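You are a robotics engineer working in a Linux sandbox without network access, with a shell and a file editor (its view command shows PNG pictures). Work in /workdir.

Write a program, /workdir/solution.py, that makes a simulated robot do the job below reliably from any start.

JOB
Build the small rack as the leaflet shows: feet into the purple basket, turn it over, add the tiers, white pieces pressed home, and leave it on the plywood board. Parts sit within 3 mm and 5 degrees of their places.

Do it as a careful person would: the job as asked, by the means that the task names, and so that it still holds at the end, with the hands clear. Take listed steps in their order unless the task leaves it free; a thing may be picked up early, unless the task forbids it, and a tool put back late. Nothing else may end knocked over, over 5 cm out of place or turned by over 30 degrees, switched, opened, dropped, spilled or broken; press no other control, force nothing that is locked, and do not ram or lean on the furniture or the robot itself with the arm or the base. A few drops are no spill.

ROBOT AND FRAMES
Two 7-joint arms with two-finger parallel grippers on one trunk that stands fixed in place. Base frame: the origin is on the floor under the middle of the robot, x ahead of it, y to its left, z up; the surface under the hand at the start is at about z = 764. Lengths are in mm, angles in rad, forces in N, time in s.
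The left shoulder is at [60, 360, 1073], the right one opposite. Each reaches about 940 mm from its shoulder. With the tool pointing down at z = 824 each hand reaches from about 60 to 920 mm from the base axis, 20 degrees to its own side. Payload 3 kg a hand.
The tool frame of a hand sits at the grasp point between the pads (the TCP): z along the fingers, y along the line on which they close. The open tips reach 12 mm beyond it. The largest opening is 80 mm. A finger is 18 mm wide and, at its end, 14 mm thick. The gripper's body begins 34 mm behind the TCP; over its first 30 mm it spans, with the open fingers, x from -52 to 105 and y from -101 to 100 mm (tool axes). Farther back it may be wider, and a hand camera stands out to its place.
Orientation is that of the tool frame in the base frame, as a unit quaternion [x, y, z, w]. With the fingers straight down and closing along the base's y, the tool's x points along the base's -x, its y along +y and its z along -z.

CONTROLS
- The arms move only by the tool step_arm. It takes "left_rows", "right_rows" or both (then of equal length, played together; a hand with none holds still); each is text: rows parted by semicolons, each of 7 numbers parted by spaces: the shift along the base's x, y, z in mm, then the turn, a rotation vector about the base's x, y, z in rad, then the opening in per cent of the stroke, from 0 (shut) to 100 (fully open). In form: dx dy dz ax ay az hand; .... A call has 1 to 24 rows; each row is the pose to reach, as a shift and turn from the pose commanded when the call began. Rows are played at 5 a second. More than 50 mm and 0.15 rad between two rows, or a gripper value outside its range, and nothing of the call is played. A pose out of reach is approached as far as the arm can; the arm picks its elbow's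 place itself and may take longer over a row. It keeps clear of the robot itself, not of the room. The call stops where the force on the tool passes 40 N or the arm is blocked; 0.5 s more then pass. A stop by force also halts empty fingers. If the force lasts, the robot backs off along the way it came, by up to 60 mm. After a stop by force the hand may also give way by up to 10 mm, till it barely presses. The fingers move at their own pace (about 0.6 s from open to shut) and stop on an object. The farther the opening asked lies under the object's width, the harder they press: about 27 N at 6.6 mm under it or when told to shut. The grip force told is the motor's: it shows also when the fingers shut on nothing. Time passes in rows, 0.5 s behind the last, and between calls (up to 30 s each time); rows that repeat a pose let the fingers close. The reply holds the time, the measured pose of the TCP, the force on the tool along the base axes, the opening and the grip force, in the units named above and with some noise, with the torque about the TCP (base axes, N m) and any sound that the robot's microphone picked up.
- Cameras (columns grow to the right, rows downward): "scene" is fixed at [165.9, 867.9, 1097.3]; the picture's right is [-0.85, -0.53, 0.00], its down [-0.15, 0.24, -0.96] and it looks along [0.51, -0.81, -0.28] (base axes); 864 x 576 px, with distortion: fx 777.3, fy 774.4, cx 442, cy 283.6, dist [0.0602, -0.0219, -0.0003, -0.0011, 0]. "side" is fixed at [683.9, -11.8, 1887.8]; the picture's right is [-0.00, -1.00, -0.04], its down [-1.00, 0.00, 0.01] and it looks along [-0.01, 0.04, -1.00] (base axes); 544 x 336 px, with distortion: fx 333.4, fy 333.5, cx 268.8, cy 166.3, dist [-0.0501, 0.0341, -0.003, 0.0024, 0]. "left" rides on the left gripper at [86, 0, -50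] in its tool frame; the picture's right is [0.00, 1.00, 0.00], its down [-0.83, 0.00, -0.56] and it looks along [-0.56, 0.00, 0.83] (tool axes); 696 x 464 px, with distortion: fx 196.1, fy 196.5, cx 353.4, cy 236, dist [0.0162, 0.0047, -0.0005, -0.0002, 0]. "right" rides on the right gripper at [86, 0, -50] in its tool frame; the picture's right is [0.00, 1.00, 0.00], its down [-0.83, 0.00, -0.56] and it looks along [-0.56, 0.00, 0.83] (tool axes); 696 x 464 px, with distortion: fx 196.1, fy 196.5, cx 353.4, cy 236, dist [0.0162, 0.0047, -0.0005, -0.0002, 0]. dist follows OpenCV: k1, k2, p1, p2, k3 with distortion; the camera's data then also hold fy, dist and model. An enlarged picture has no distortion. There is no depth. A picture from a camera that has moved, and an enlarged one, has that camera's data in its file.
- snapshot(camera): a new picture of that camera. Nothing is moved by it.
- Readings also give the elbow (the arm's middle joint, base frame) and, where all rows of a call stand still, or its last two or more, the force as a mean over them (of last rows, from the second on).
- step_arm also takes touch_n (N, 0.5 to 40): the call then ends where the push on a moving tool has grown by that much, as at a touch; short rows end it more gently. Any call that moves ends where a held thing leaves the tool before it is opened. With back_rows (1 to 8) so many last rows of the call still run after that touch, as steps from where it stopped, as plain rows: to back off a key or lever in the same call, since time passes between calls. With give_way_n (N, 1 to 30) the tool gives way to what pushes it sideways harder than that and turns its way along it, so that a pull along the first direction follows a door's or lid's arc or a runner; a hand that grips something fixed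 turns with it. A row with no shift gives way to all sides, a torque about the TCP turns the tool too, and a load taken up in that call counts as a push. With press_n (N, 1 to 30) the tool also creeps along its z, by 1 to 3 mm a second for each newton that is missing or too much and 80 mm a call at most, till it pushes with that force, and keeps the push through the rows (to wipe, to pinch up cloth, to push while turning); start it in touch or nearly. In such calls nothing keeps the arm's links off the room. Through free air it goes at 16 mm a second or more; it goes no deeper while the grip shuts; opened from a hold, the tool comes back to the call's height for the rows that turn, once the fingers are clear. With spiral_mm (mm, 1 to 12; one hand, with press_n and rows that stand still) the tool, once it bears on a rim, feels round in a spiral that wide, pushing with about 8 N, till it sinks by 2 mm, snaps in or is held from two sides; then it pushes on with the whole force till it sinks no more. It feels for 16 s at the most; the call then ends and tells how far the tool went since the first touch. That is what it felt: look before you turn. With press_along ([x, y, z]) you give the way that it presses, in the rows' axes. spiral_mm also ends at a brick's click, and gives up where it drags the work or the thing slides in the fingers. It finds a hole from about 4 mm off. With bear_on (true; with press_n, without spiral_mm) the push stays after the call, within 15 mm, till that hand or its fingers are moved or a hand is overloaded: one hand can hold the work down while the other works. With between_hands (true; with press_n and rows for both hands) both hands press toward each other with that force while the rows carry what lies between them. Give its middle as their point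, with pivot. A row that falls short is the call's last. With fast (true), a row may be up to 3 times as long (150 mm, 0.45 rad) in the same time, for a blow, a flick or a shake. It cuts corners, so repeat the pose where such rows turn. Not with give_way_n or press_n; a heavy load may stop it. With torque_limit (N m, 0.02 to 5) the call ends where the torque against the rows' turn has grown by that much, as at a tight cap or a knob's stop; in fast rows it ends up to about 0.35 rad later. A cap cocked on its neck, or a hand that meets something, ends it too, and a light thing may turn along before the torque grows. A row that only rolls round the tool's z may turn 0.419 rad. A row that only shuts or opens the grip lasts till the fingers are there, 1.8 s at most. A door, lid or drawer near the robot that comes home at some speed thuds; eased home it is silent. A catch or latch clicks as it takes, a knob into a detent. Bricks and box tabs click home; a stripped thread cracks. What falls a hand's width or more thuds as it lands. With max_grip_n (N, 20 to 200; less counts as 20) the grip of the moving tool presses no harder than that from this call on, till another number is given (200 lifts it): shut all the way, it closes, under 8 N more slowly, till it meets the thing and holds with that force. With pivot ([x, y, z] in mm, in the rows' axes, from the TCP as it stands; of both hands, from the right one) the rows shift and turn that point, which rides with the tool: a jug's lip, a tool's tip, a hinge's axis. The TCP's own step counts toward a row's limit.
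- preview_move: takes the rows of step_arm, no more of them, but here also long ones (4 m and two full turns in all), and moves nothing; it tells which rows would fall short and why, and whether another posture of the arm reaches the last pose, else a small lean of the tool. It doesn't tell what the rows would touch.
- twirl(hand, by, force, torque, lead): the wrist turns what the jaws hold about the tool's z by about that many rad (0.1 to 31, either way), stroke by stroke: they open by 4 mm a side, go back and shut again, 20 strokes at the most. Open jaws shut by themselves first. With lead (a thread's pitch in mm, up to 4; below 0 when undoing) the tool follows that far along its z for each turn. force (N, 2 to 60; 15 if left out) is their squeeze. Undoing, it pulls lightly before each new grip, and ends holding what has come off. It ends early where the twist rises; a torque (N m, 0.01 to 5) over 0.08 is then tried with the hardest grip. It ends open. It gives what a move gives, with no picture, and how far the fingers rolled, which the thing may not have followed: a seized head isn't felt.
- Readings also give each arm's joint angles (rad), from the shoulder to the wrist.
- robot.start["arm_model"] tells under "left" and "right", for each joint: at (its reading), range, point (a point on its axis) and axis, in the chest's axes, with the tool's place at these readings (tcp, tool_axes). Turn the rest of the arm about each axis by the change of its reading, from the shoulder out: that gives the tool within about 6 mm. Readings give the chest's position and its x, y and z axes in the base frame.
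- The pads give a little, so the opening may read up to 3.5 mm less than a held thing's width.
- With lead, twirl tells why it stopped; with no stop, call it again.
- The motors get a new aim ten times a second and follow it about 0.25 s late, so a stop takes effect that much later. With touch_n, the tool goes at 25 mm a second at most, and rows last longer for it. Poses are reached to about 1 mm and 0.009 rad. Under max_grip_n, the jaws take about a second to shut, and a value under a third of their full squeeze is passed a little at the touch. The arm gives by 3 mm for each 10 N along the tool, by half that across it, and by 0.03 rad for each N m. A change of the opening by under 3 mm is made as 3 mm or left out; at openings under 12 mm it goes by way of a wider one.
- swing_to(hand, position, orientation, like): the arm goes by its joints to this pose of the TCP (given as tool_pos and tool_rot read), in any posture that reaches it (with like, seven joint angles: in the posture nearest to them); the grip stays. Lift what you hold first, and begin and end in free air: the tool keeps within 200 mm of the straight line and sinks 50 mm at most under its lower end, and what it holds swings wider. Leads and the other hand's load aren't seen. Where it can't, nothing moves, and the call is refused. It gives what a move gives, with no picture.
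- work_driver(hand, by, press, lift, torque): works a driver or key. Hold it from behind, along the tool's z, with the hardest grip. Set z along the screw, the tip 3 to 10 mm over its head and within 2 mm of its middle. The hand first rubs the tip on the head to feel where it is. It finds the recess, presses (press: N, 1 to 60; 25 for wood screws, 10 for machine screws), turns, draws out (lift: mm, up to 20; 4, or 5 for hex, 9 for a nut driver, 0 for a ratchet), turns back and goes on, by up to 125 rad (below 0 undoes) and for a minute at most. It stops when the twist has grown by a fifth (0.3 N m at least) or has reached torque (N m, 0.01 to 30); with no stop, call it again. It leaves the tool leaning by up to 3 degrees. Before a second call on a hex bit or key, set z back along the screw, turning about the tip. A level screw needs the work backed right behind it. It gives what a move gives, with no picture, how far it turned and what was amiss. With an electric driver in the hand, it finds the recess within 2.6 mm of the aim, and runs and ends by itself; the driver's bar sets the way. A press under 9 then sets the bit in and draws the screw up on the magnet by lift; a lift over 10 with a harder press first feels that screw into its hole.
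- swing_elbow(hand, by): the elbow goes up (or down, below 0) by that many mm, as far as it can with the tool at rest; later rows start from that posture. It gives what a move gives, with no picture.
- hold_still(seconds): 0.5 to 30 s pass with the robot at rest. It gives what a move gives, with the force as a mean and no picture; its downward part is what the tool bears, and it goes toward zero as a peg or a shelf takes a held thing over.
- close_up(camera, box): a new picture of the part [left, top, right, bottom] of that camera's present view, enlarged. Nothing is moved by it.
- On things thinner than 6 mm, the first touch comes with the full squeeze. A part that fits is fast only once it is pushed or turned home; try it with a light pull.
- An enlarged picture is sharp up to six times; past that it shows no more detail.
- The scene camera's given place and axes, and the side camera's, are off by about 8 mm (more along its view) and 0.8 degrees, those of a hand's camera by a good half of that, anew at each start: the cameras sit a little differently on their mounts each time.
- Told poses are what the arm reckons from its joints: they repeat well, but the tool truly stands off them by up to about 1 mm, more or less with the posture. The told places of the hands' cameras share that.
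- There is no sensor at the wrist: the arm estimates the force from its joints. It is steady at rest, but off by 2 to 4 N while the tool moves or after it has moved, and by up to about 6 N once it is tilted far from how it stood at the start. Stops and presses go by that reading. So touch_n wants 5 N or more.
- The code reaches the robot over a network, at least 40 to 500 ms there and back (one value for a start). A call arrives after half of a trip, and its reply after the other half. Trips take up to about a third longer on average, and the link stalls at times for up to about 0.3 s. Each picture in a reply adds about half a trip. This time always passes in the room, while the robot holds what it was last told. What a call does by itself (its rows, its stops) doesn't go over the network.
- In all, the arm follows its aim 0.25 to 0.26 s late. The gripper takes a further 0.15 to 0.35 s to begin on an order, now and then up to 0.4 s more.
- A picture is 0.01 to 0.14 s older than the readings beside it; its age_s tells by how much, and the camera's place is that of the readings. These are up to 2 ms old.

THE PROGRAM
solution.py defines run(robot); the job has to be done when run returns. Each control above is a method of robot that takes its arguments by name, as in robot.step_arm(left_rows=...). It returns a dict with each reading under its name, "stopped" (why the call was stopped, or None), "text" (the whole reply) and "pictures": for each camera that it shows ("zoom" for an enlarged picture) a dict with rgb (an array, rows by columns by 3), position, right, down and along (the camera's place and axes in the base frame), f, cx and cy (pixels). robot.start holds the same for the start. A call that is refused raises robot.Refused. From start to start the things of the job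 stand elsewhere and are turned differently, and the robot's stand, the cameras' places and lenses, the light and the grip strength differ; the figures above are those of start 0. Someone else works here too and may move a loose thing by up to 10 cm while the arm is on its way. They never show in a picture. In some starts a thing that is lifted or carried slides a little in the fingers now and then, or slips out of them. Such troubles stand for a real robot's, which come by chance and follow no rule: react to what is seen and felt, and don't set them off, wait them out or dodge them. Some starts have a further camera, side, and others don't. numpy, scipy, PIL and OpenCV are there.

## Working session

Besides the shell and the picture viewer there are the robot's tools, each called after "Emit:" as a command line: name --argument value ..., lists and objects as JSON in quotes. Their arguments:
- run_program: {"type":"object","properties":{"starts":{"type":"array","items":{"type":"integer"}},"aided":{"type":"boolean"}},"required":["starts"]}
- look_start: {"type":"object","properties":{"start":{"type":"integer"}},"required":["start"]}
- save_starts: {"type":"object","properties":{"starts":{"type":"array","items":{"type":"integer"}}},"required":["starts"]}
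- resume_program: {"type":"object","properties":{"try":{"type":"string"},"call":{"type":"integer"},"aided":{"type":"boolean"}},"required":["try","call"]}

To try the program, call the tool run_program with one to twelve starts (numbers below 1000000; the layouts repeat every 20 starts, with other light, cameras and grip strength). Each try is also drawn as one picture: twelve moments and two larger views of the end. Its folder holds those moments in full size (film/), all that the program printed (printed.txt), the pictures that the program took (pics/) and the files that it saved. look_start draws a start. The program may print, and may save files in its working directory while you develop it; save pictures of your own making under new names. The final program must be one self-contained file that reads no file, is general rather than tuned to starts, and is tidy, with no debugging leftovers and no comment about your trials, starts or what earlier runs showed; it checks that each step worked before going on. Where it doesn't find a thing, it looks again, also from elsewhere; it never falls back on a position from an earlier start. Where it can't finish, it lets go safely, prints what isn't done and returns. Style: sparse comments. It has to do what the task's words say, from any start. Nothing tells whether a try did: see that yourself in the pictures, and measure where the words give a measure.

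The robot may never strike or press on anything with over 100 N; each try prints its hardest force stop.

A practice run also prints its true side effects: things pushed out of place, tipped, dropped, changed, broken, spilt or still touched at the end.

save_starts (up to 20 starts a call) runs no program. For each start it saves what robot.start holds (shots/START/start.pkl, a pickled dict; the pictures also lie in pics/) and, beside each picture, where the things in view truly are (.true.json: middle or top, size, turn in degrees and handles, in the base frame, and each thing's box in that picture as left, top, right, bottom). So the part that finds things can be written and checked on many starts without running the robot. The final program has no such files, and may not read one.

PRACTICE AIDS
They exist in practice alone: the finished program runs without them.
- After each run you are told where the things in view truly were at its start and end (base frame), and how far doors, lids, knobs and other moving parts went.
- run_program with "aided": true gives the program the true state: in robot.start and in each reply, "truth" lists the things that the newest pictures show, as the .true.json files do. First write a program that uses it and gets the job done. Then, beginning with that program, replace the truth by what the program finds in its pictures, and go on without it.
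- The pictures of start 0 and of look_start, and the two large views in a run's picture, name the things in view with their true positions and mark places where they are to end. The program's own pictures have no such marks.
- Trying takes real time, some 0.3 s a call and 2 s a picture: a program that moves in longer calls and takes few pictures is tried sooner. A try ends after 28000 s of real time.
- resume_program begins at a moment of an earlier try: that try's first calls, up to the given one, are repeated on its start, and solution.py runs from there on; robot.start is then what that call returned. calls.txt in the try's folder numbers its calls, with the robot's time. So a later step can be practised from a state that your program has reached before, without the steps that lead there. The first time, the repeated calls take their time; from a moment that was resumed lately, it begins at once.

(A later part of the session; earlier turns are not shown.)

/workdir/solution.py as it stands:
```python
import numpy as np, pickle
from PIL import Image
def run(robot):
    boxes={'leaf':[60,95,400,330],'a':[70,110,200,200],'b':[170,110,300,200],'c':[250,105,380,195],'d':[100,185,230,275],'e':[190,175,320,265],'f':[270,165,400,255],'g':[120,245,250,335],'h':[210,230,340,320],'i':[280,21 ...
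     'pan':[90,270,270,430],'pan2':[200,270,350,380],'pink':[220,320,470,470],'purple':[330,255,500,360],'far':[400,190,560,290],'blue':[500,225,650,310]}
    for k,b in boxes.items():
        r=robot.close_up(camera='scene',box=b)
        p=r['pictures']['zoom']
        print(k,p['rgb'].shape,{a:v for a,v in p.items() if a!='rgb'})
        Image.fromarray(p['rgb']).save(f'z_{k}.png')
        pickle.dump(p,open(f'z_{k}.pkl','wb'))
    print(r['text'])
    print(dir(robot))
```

Emit:
run_program --starts '[0]'

```text
start 0: the program ran to its end; ended at 8 s after 16 calls; force stops 0; side effects: none; picture: runs/003_start0/film.png
truly, at the start (base frame, mm): plywood board top [685.0, 60.0, 772.0], turned -90.0 degrees; purple basket middle [705.0, 60.0, 795.0], turned -90.0 degrees; small pink basket middle [597.0, 335.0, 795.0], turned -90.0 degrees; small blue basket middle [597.0, -215.0, 795.0], turned -90.0 degrees; small foot panel middle [765.0, 235.0, 801.0], turned -90.0 degrees; small foot panel middle [765.0, -115.0, 801.0], turned -90.0 degrees; small side panel middle [765.0, 355.0, 821.0], turned -90.0 degrees; small side panel middle [765.0, -235.0, 821.0], turned -90.0 degrees; small side panel middle [765.0, 415.0, 821.0], turned -90.0 degrees; small side panel middle [765.0, -295.0, 821.0], turned -90.0 degrees; arched handle middle [765.0, 295.0, 800.0], turned -90.0 degrees; arched handle middle [765.0, -175.0, 800.0], turned -90.0 degrees; rack parts board middle [685.0, 60.0, 774.0], turned -90.0 degrees
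truly, at the end (base frame, mm): plywood board top [685.0, 60.0, 772.0], turned -90.0 degrees; purple basket middle [705.0, 60.0, 795.0], turned -90.0 degrees; small pink basket middle [597.0, 335.0, 795.0], turned -90.0 degrees; small blue basket middle [597.0, -215.0, 795.0], turned -90.0 degrees; small foot panel middle [765.0, 235.0, 801.0], turned -90.0 degrees; small foot panel middle [765.0, -115.0, 801.0], turned -90.0 degrees; small side panel middle [765.0, 355.0, 821.0], turned -90.0 degrees; small side panel middle [765.0, -235.0, 821.0], turned -90.0 degrees; small side panel middle [765.0, 415.0, 821.0], turned -90.0 degrees; small side panel middle [765.0, -295.0, 821.0], turned -90.0 degrees; arched handle middle [765.0, 295.0, 800.0], turned -90.0 degrees; arched handle middle [765.0, -175.0, 800.0], turned -90.0 degrees; rack parts board middle [685.0, 60.0, 774.0], turned -90.0 degrees
ray([ 165.9,  867.9, 1097.3]), 'right': array([-0.8498, -0.5271,  0.    ]), 'down': array([-0.1499,  0.2417, -0.9587]), 'along': array([ 0.5054, -0.8147, -0.2844]), 'f': 4966.5, 'cx': 1493.8, 'cy': 343.0, 'age_s': 0.077}
i (576, 864, 3) {'position': array([ 165.9,  867.9, 1097.3]), 'right': array([-0.8498, -0.5271,  0.    ]), 'down': array([-0.1499,  0.2417, -0.9587]), 'along': array([ 0.5054, -0.8147, -0.2844]), 'f': 4957.5, 'cx': 1048.8, 'cy': 438.8, 'age_s': 0.108}
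pan (576, 864, 3) {'position': array([ 165.9,  867.9, 1097.3]), 'right': array([-0.8498, -0.5271,  0.    ]), 'down': array([-0.1499,  0.2417, -0.9587]), 'along': array([ 0.5054, -0.8147, -0.2844]), 'f': 2802.1, 'cx': 1366.6, 'cy': 48.8, 'age_s': 0.083}
pan2 (576, 864, 3) {'position': array([ 165.9,  867.9, 1097.3]), 'right': array([-0.8498, -0.5271,  0.    ]), 'down': array([-0.1499,  0.2417, -0.9587]), 'along': array([ 0.5054, -0.8147, -0.2844]), 'f': 4060.8, 'cx': 1299.5, 'cy': 71.2, 'age_s': 0.078}
pink (576, 864, 3) {'position': array([ 165.9,  867.9, 1097.3]), 'right': array([-0.8498, -0.5271,  0.    ]), 'down': array([-0.1499,  0.2417, -0.9587]), 'along': array([ 0.5054, -0.8147, -0.2844]), 'f': 2699.4, 'cx': 766.5, 'cy': -99.1, 'age_s': 0.077}
purple (576, 864, 3) {'position': array([ 165.9,  867.9, 1097.3]), 'right': array([-0.8498, -0.5271,  0.    ]), 'down': array([-0.1499,  0.2417, -0.9587]), 'along': array([ 0.5054, -0.8147, -0.2844]), 'f': 3954.3, 'cx': 568.7, 'cy': 165.9, 'age_s': 0.095}
far (576, 864, 3) {'position': array([ 165.9,  867.9, 1097.3]), 'right': array([-0.8498, -0.5271,  0.    ]), 'down': array([-0.1499,  0.2417, -0.9587]), 'along': array([ 0.5054, -0.8147, -0.2844]), 'f': 4201.0, 'cx': 226.9, 'cy': 524.0, 'age_s': 0.08}
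blue (576, 864, 3) {'position': array([ 165.9,  867.9, 1097.3]), 'right': array([-0.8498, -0.5271,  0.    ]), 'down': array([-0.1499,  0.2417, -0.9587]), 'along': array([ 0.5054, -0.8147, -0.2844]), 'f': 4497.6, 'cx': -335.4, 'cy': 381.3, 'age_s': 0.088}
5.79 times; it has an f, cx and cy of its own
['Refused', '__class__', '__delattr__', '__dict__', '__dir__', '__doc__', '__eq__', '__firstlineno__', '__format__', '__ge__', '__getattr__', '__getattribute__', '__getstate__', '__gt__', '__hash__', '__init__', '__init_subclass__', '__le__', '__lt__', '__module__', '__ne__', '__new__', '__reduce__', '__reduce_ex__', '__repr__', '__setattr__', '__sizeof__', '__static_attributes__', '__str__', '__subclasshook__', '__weakref__', '_answer', '_n', 'start']
```

```bash
cd /workdir; ls . runs/003_start0 runs/003_start0/*; cat runs/003_start0/calls.txt
```

```text
runs/003_start0/calls.txt
runs/003_start0/film.png
runs/003_start0/printed.txt
runs/003_start0/solution.py
runs/003_start0/z_a.pkl
runs/003_start0/z_a.png
runs/003_start0/z_b.pkl
runs/003_start0/z_b.png
runs/003_start0/z_blue.pkl
runs/003_start0/z_blue.png
runs/003_start0/z_c.pkl
runs/003_start0/z_c.png
runs/003_start0/z_d.pkl
runs/003_start0/z_d.png
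runs/003_start0/z_e.pkl
runs/003_start0/z_e.png
runs/003_start0/z_f.pkl
runs/003_start0/z_f.png
runs/003_start0/z_far.pkl
runs/003_start0/z_far.png
runs/003_start0/z_g.pkl
runs/003_start0/z_g.png
runs/003_start0/z_h.pkl
runs/003_start0/z_h.png
runs/003_start0/z_i.pkl
runs/003_start0/z_i.png
runs/003_start0/z_leaf.pkl
runs/003_start0/z_leaf.png
runs/003_start0/z_pan.pkl
runs/003_start0/z_pan.png
runs/003_start0/z_pan2.pkl
runs/003_start0/z_pan2.png
runs/003_start0/z_pink.pkl
runs/003_start0/z_pink.png
runs/003_start0/z_purple.pkl
runs/003_start0/z_purple.png

.:
pics
runs
shots
solution.py
start0

runs/003_start0:
calls.txt
film
film.png
pics
printed.txt
solution.py
z_a.pkl
z_a.png
z_b.pkl
z_b.png
z_blue.pkl
z_blue.png
z_c.pkl
z_c.png
z_d.pkl
z_d.png
z_e.pkl
z_e.png
z_f.pkl
z_f.png
z_far.pkl
z_far.png
z_g.pkl
z_g.png
z_h.pkl
z_h.png
z_i.pkl
z_i.png
z_leaf.pkl
z_leaf.png
z_pan.pkl
z_pan.png
z_pan2.pkl
z_pan2.png
z_pink.pkl
z_pink.png
z_purple.pkl
z_purple.png

runs/003_start0/film:
00_0s.png
01_0s.png
02_0s.png
03_5s.png
04_5s.png
05_5s.png
06_5s.png
07_5s.png
08_5s.png
09_8s.png
10_8s.png
11_8s.png

runs/003_start0/pics:
000_left.json
000_left.png
000_right.json
000_right.png
000_scene.json
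000_scene.png
000_side.json
000_side.png
001_zoom.json
001_zoom.png
002_zoom.json
002_zoom.png
003_zoom.json
003_zoom.png
004_zoom.json
004_zoom.png
005_zoom.json
005_zoom.png
006_zoom.json
006_zoom.png
007_zoom.json
007_zoom.png
008_zoom.json
008_zoom.png
009_zoom.json
009_zoom.png
010_zoom.json
010_zoom.png
012_zoom.json
012_zoom.png
013_zoom.json
013_zoom.png
014_zoom.json
014_zoom.png
015_zoom.json
015_zoom.png
016_zoom.json
016_zoom.png
017_zoom.json
017_zoom.png
1 0.1 s close_up
2 0.7 s close_up
3 1.2 s close_up
4 1.8 s close_up
5 2.4 s close_up
6 2.9 s close_up
7 3.4 s close_up
8 4.0 s close_up
9 4.5 s close_up
10 5.0 s close_up
11 5.6 s close_up
12 6.1 s close_up
13 6.7 s close_up
14 7.2 s close_up
15 7.8 s close_up
16 8.3 s close_up
```

```bash
cd /workdir; mkdir -p tmp; cat > mont.py <<'EOF'
import sys
from PIL import Image
def mont(files,out,cols=2,scale=1.0):
    ims=[Image.open(f).convert('RGB') for f in files]
    w=int(max(i.width for i in ims)*scale);h=int(max(i.height for i in ims)*scale)
    rows=(len(ims)+cols-1)//cols
    M=Image.new('RGB',(w*cols,h*rows))
    for k,i in enumerate(ims):
        M.paste(i.resize((int(i.width*scale),int(i.height*scale)),Image.LANCZOS),((k%cols)*w,(k//cols)*h))
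    M.save(out)
if __name__=='__main__':
    mont(sys.argv[4:],sys.argv[1],int(sys.argv[2]),float(sys.argv[3]))
EOF
cd runs/003_start0; python3 ../../mont.py ../../tmp/m1.png 3 0.7 z_[a-i].png;  python3 ../../mont.py ../../tmp/m2.png 2 1 z_pan.png z_pan2.png z_pink.png z_purple.png
```

```text
(no output)
```

View /workdir/tmp/m1.png

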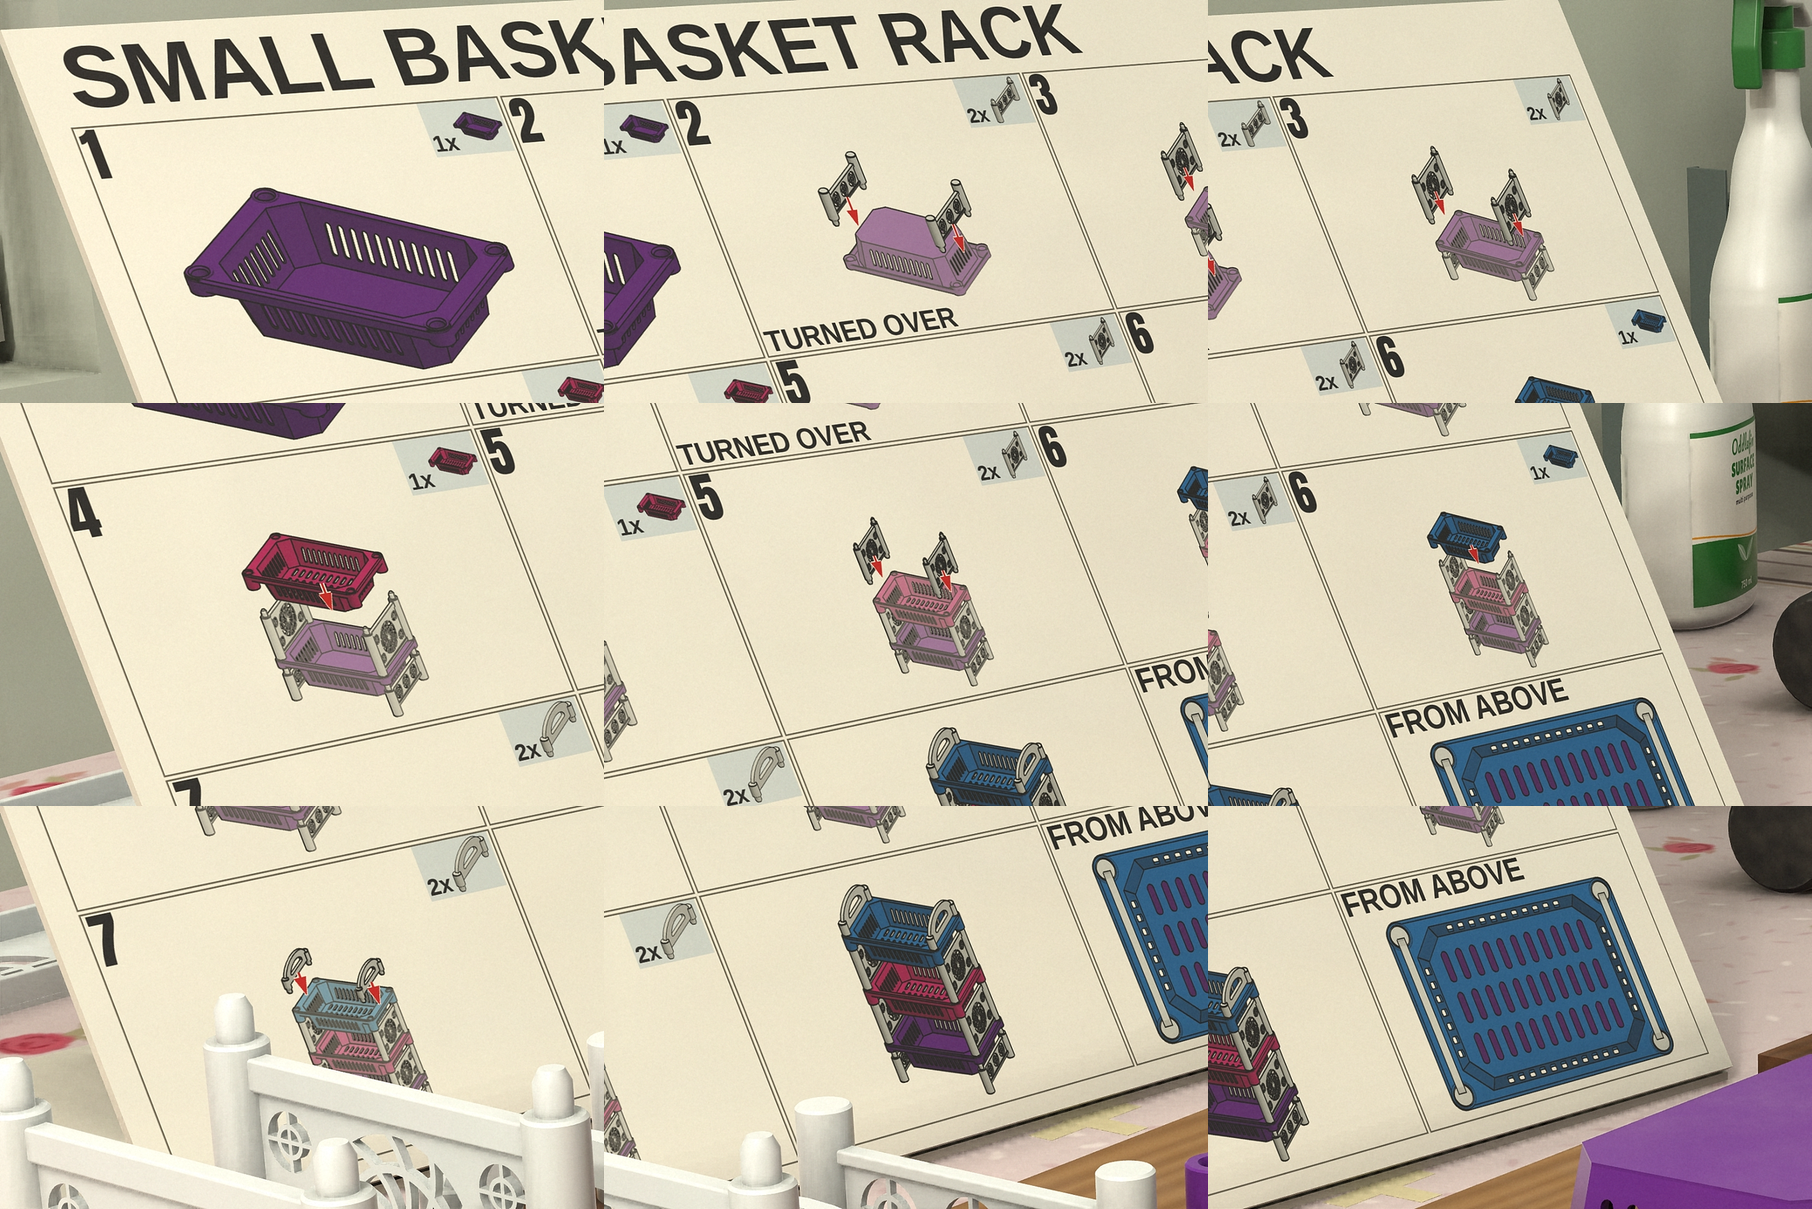

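View /workdir/tmp/m2.png

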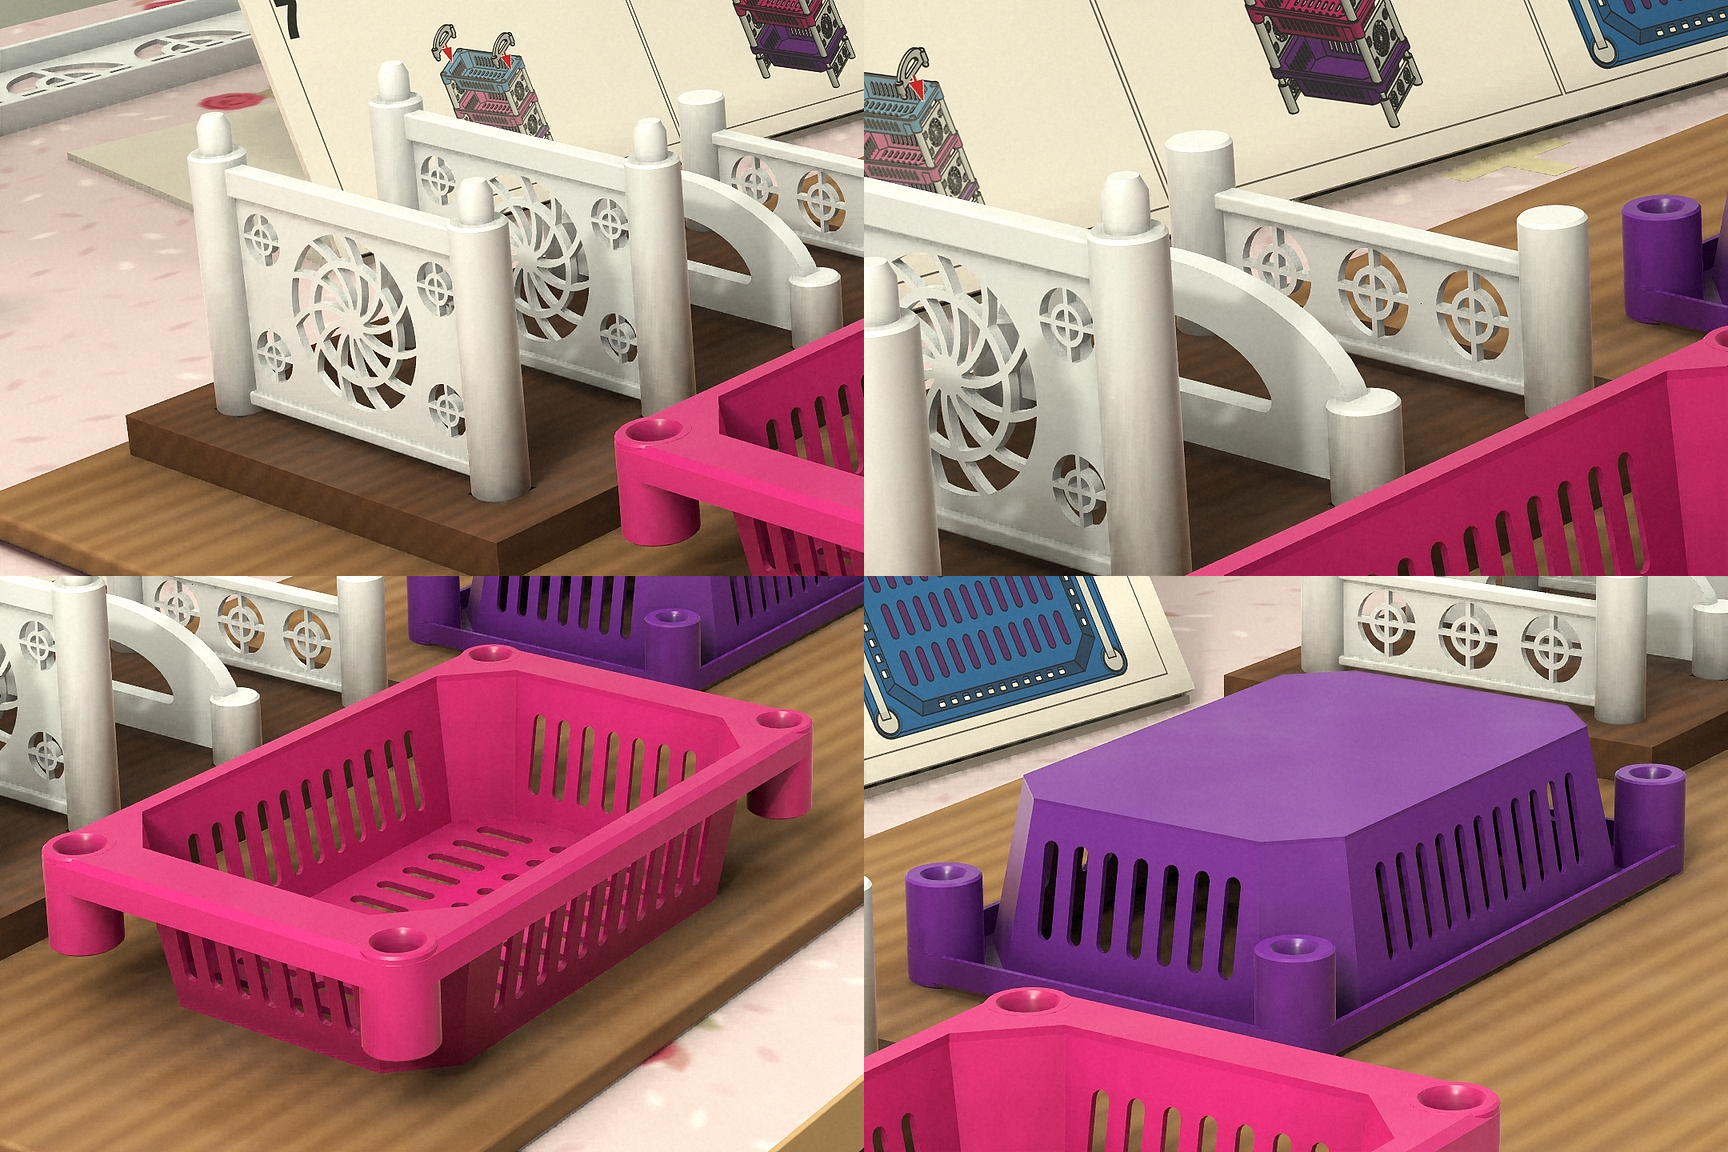

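```bash
cd /workdir; python3 mont.py tmp/m1.png 4 0.56 $(for s in 0 1 2 3 4 5 6 7 8 9 10 11 12 13 14 15 16 17 18 19; do echo shots/$s/pics/000_scene.png; done); python3 mont.py tmp/m2.png 4 0.7 $(for s in 0 1 2 3 4 5 6 7 8 9 10 11 12 13 14 15 16 17 18 19; do echo shots/$s/pics/000_left.png; done)
```

```text
(no output)
```

View /workdir/tmp/m1.png

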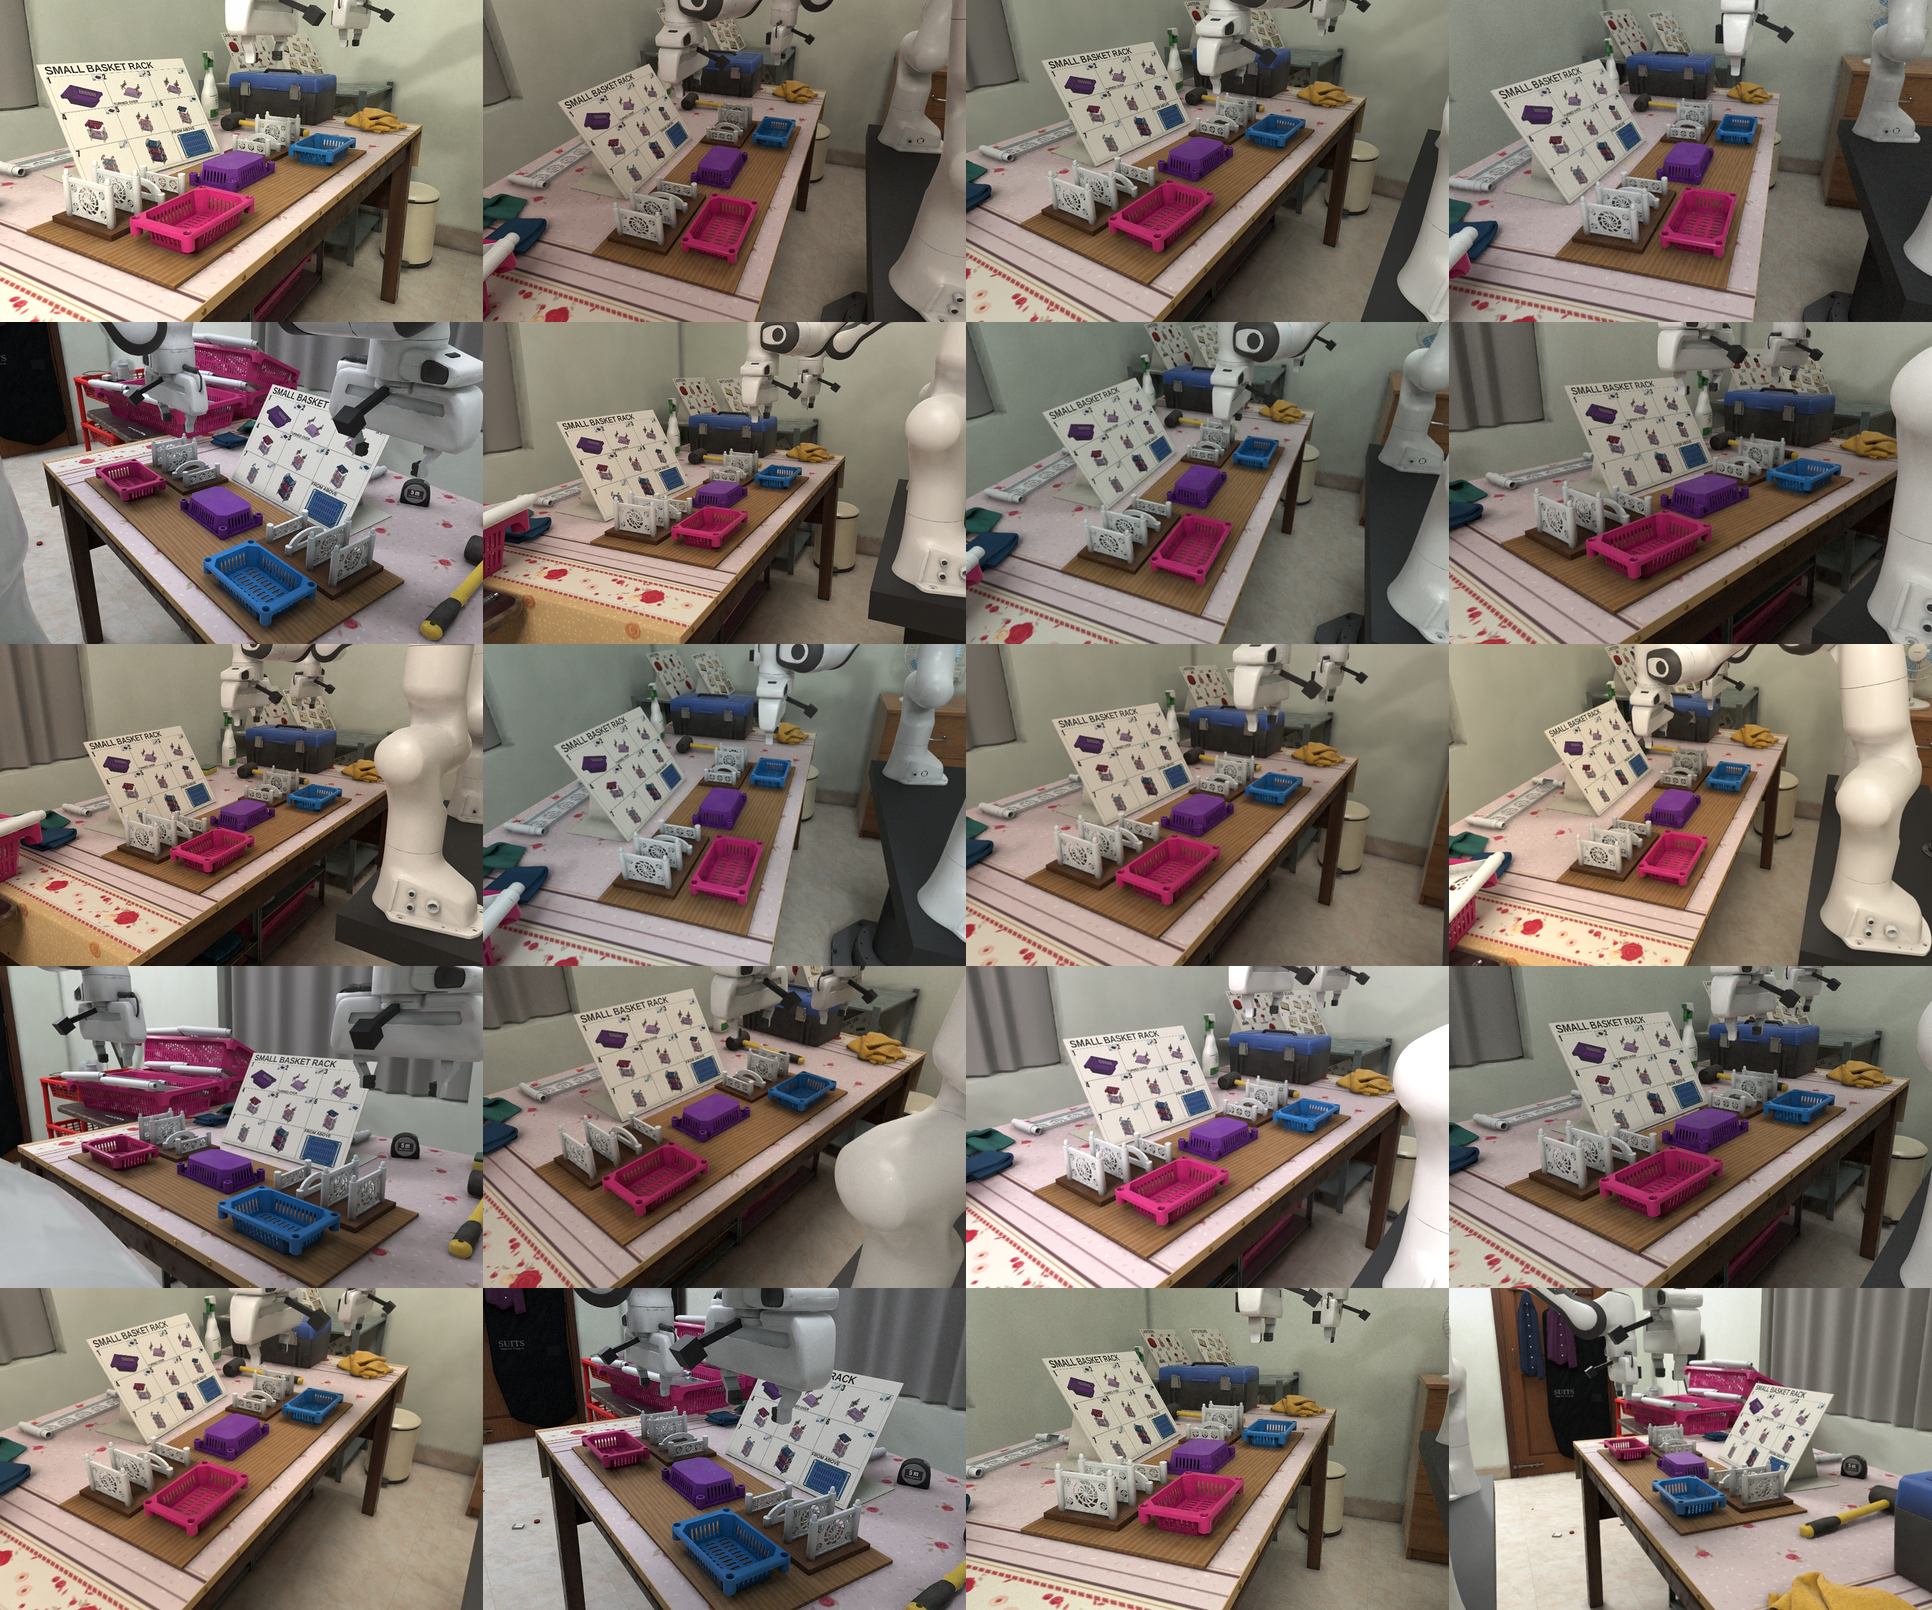

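View /workdir/tmp/m2.png

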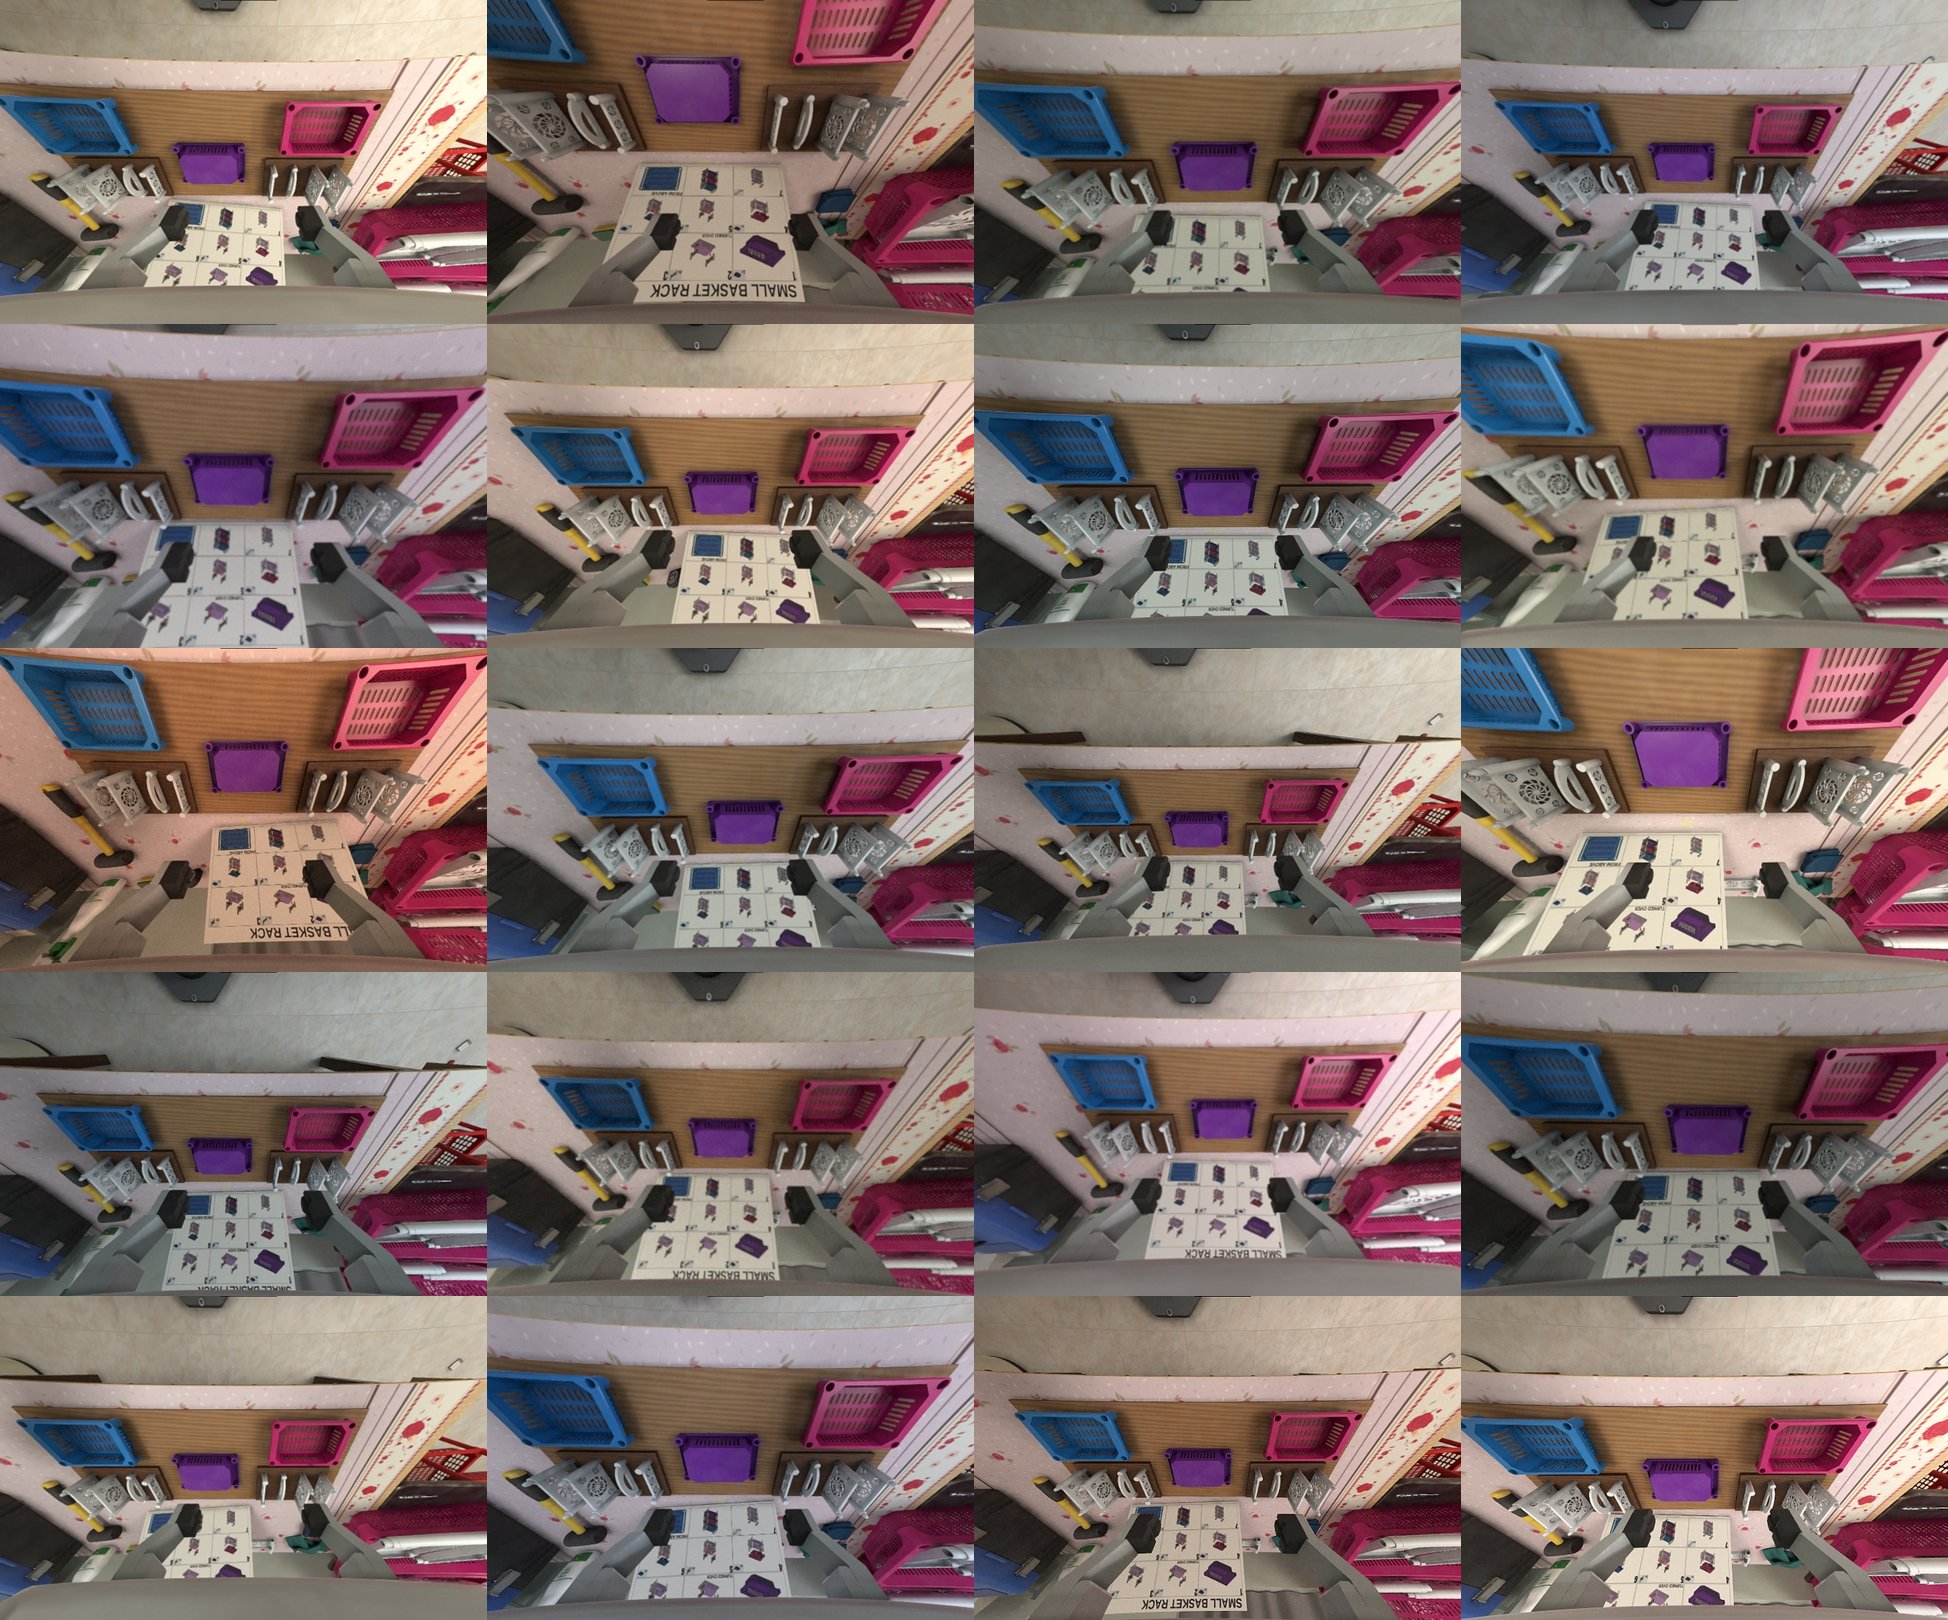

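```bash
cd /workdir; mkdir -p dev; cat > dev/lib0.py <<'EOF'
import numpy as np, pickle, cv2
from scipy.spatial.transform import Rotation as Rot
DOWN=np.diag([-1.,1.,-1.])
def rv(v): return Rot.from_rotvec(v).as_matrix()
def Rx(a): return rv([np.radians(a),0,0])
def Ry(a): return rv([0,np.radians(a),0])
def Rz(a): return rv([0,0,np.radians(a)])
class Bot:
    def __init__(s,robot):
        s.r=robot; s.last=dict(robot.start); s.cmd={}; s.grip={}
        s.n=0
        for h in('left','right'):
            s.sync(h); s.grip[h]=min(100,s.last[h+'_finger_gap']/0.8) if s.last[h+'_gripper_force']<5 else 0
        s.cam={h:robot.start['pictures'].get(h) for h in('left','right')}
    def pose(s,h): return np.array(s.last[h+'_tool_pos']),Rot.from_quat(s.last[h+'_tool_rot']).as_matrix()
    def sync(s,h): s.cmd[h]=s.pose(h)
    def take(s,r):
        s.last.update(r); return r
    def move(s,goals,step=40,turn=0.12,hold=0,verbose=False,**kw):
        n=1
        plan={}
        for h,g in goals.items():
            p0,R0=s.cmd[h]
            p=p0 if g[0] is None else np.array(g[0],float); R=R0 if g[1] is None else g[1]
            if len(g)>2 and g[2] is not None: s.grip[h]=g[2]
            w=Rot.from_matrix(R@R0.T).as_rotvec()
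            plan[h]=(p-p0,w)
            n=max(n,int(np.ceil(np.linalg.norm(p-p0)/step)),int(np.ceil(np.linalg.norm(w)/turn)))
        done=0
        while done<n:
            k=min(24-hold,n-done)
            a={}
            for h,(d,w) in plan.items():
                rows=['%.2f %.2f %.2f %.5f %.5f %.5f %.1f'%(*(d*i/n),*(w*i/n),s.grip[h]) for i in range(1,k+1)]
                if done+k==n: rows+=[rows[-1]]*hold
                a[h+'_rows']=';'.join(rows)
            r=s.take(s.r.step_arm(**a,**kw))
            if verbose: print(r['text'],list(r['pictures']))
            for h,(d,w) in plan.items():
                s.cmd[h]=(s.cmd[h][0]+d*k/n,rv(w*k/n)@s.cmd[h][1])
            done+=k
            if r['stopped']:
                print('STOPPED',r['stopped'])
                for h in plan: s.sync(h)
                break
        for h in plan:
            p,R=s.pose(h)
            e=p-s.cmd[h][0]
            if np.linalg.norm(e)>1.5 or verbose: print('  err',h,e.round(2),np.degrees(Rot.from_matrix(R@s.cmd[h][1].T).as_rotvec()).round(2))
        return r
    def campose(s,h):
        p,R=s.pose(h)
        C=np.array([[0,1,0],[-0.827,0,-0.562],[-0.562,0,0.827]]).T
        return p+R@np.array([86,0,-50.]),R@C
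    def zoom(s,h,pt,z,name):
        p,R=s.campose(h)
        c=R.T@(np.array(pt)-p); x=c[:2]/c[2]; r2=x@x
        x=x*(1+0.0162*r2+0.0047*r2*r2)
        u=196.1*x+[353.4,236]
        w,hh=348/z,232/z
        u=np.clip(u,[w,hh],[696-w,464-hh])
        r=s.r.close_up(camera=h,box=[float(u[0]-w),float(u[1]-hh),float(u[0]+w),float(u[1]+hh)])
        pic=r['pictures']['zoom']; pic['tool']=s.pose(h); pic['hand']=h; pic['gap']=s.last[h+'_finger_gap']; pic['truth']=r.get('truth')
        pickle.dump(pic,open(name+'.pkl','wb'))
        cv2.imwrite(name+'.png',pic['rgb'][...,::-1])
        return pic
def view_pose(target,dist,R):
    along=R@np.array([-0.562,0,0.827])
    return np.array(target)-along*dist-R@np.array([86,0,-50.])
EOF
cat dev/lib0.py > solution.py; cat >> solution.py <<'EOF'
def run(robot):
    b=Bot(robot)
    r=b.move({'left':([600,335,980],DOWN)},verbose=True)
    r=robot.snapshot(camera='left'); print(r['text'],r.keys())
    pink=[597,335,810]; purple=[705,60,800]
    i=0
    def shot(h,target,dist,R,z,tag):
        nonlocal i
        p=view_pose(target,dist,R)
        print(tag,p.round())
        b.move({h:(p,R)},hold=2)
        b.zoom(h,target,z,'v%02d_%s'%(i,tag)); i+=1
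    shot('left',pink,230,DOWN,3,'pink')
    shot('left',pink,200,Ry(34)@DOWN,2.8,'pink')
    shot('left',pink,220,Rz(-60)@DOWN,2.8,'pink')
    shot('left',pink,220,Rz(60)@DOWN,2.8,'pink')
    shot('left',pink,220,Ry(-30)@DOWN,2.8,'pink')
    b.move({'left':([600,200,1000],DOWN)})
    shot('left',purple,230,DOWN,3,'purple')
    shot('left',purple,200,Ry(34)@DOWN,2.8,'purple')
    shot('left',purple,220,Rz(-60)@DOWN,2.8,'purple')
    shot('left',purple,220,Rz(50)@DOWN,2.8,'purple')
    shot('left',purple,220,Ry(-35)@DOWN,2.8,'purple')
    b.move({'left':([600,200,1000],DOWN)})
    shot('left',[765,235,805],220,Rz(70)@Ry(-20)@DOWN,4,'foot')
    shot('left',[765,265,805],220,Ry(-25)@DOWN,4,'foot')
    shot('left',[765,265,805],200,Ry(34)@DOWN,3,'foot')
    shot('left',[765,385,830],200,Ry(34)@DOWN,3,'side')
    shot('left',[765,385,830],220,Ry(-25)@DOWN,3.5,'side')
    shot('left',[765,415,830],220,Rz(-80)@Ry(-25)@DOWN,4,'side')
    print(b.last['text'])
EOF
```

```text
(no output)
```

Emit:
run_program --starts '[0]' --aided true

```text
start 0: the program ran to its end; ended at 60 s after 36 calls; force stops 0; side effects: none; picture: runs/004_start0/film.png
truly, at the start (base frame, mm): plywood board top [685.0, 60.0, 772.0], turned -90.0 degrees; purple basket middle [705.0, 60.0, 795.0], turned -90.0 degrees; small pink basket middle [597.0, 335.0, 795.0], turned -90.0 degrees; small blue basket middle [597.0, -215.0, 795.0], turned -90.0 degrees; small foot panel middle [765.0, 235.0, 801.0], turned -90.0 degrees; small foot panel middle [765.0, -115.0, 801.0], turned -90.0 degrees; small side panel middle [765.0, 355.0, 821.0], turned -90.0 degrees; small side panel middle [765.0, -235.0, 821.0], turned -90.0 degrees; small side panel middle [765.0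, 415.0, 821.0], turned -90.0 degrees; small side panel middle [765.0, -295.0, 821.0], turned -90.0 degrees; arched handle middle [765.0, 295.0, 800.0], turned -90.0 degrees; arched handle middle [765.0, -175.0, 800.0], turned -90.0 degrees; rack parts board middle [685.0, 60.0, 774.0], turned -90.0 degrees
truly, at the end (base frame, mm): plywood board top [685.0, 60.0, 772.0], turned -90.0 degrees; purple basket middle [705.0, 60.0, 795.0], turned -90.0 degrees; small pink basket middle [597.0, 335.0, 795.0], turned -90.0 degrees; small blue basket middle [597.0, -215.0, 795.0], turned -90.0 degrees; small foot panel middle [765.0, 235.0, 801.0], turned -90.0 degrees; small foot panel middle [765.0, -115.0, 801.0], turned -90.0 degrees; small side panel middle [765.0, 355.0, 821.0], turned -90.0 degrees; small side panel middle [765.0, -235.0, 821.0], turned -90.0 degrees; small side panel middle [765.0, 415.0, 821.0], turned -90.0 degrees; small side panel middle [765.0, -295.0, 821.0], turned -90.0 degrees; arched handle middle [765.0, 295.0, 800.0], turned -90.0 degrees; arched handle middle [765.0, -175.0, 800.0], turned -90.0 degrees; clear screwdriver middle [833.0, 803.0, 770.0], turned -87.0 degrees; blue cloth middle [1050.0, 495.0, 776.0], its own corners [[1005.0, 543.0, 767.0], [1001.0, 534.0, 773.0], [985.0, 524.0, 773.0], [1003.0, 542.0, 785.0]], 29% lying open; white side panel middle [1002.0, 757.0, 871.0], turned -77.0 degrees
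.206, 0.014, 0.845, 0.035]
left_elbow: [170.0, 353.1, 1380.1]
right_tool_pos: [581.7, -330.7, 1077.4]
right_tool_rot: [0.001, 1.0, 0.0, 0.001]
right_contact_force: [-1.0, -2.1, 0.2]
right_moment: [0.21, -0.04, 0.02]
right_finger_gap: 80.1
right_gripper_force: 0.0
right_joint angles: [0.017, -0.079, 0.038, 2.145, 0.003, 1.073, 0.056]
right_elbow: [116.9, -356.2, 1394.1]
left joints allow a turn about the tool's z of: [3.665, -1.92]
chest position: [-0.4, -0.2, 1073.1]
chest axes: [[1.0, 0.0, 0.0002], [0.0, 1.0, 0.0002], [-0.0002, -0.0002, 1.0]] []
  err left [-0.1  0.5  0.4] [-0.23  0.    0.  ]
taken dict_keys(['stopped', 'text', 'taken', 'truth', 'pictures'])
pink [554. 335. 950.]
pink [640. 335. 920.]
pink [578. 368. 942.]
pink [578. 302. 942.]
pink [498. 335. 905.]
purple [662.  60. 940.]
purple [748.  60. 910.]
  err left [-29.14   0.4    9.47] [ -0.11 -11.51   0.03]
purple [686.  93. 932.]
  err left [-29.88   0.7   10.16] [-9.81 -5.74 -0.09]
purple [681.  31. 932.]
  err left [-29.11   0.43   9.66] [ 9.04 -7.18  0.04]
purple [598.  60. 886.]
  err left [-29.39   0.1   10.01] [ -0.07 -11.67   0.22]
  err left [-29.8   0.6  10.2] [ -0.23 -11.48  -0.  ]
foot [737. 159. 916.]
  err left [-29.27   0.14   9.49] [10.88 -3.98  0.02]
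foot [675. 265. 909.]
  err left [-30.03   0.1    9.43] [  0.27 -11.47  -0.17]
foot [808. 265. 915.]
  err left [-33.44   0.7    8.97] [  0.14 -12.1    0.08]
side [808. 385. 940.]
  err left [-33.64   0.2    9.67] [  0.03 -12.1    0.11]
side [675. 385. 934.]
  err left [-33.03   0.4    9.43] [ -0.  -12.2  -0. ]
side [749. 504. 934.]
  err left [-32.59   0.39   9.43] [-12.14  -2.22   0.2 ]
t: 59.4
left_tool_pos: [716.8, 503.9, 943.1]
left_tool_rot: [0.608, 0.727, -0.205, 0.246]
left_contact_force: [1.1, 1.1, 2.8]
left_mean force: [1.3, 0.95, 2.73]
left_moment: [-0.27, 0.07, -0.4]
left_finger_gap: 80.1
left_gripper_force: 0.0
left_joint angles: [-1.306, 1.265, 1.361, 1.597, -0.609, 1.161, -1.374]
left_elbow: [218.0, 634.9, 1151.8]
right_tool_pos: [581.7, -330.4, 1077.2]
right_tool_rot: [0.001, 1.0, 0.0, 0.0]
right_contact_force: [-2.3, -1.6, 0.1]
right_mean force: [-2.03, -1.66, 0.11]
right_moment: [0.06, -0.17, 0.01]
right_finger_gap: 80.1
right_gripper_force: 0.0
right_joint angles: [0.017, -0.079, 0.038, 2.145, 0.003, 1.073, 0.056]
right_elbow: [117.0, -355.9, 1394.0]
left joints allow a turn about the tool's z of: [2.443, -4.014]
chest position: [-0.2, 0.0, 1073.1]
chest axes: [[1.0, 0.0, 0.0], [0.0, 1.0, 0.0], [0.0, 0.0, 1.0]]
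```

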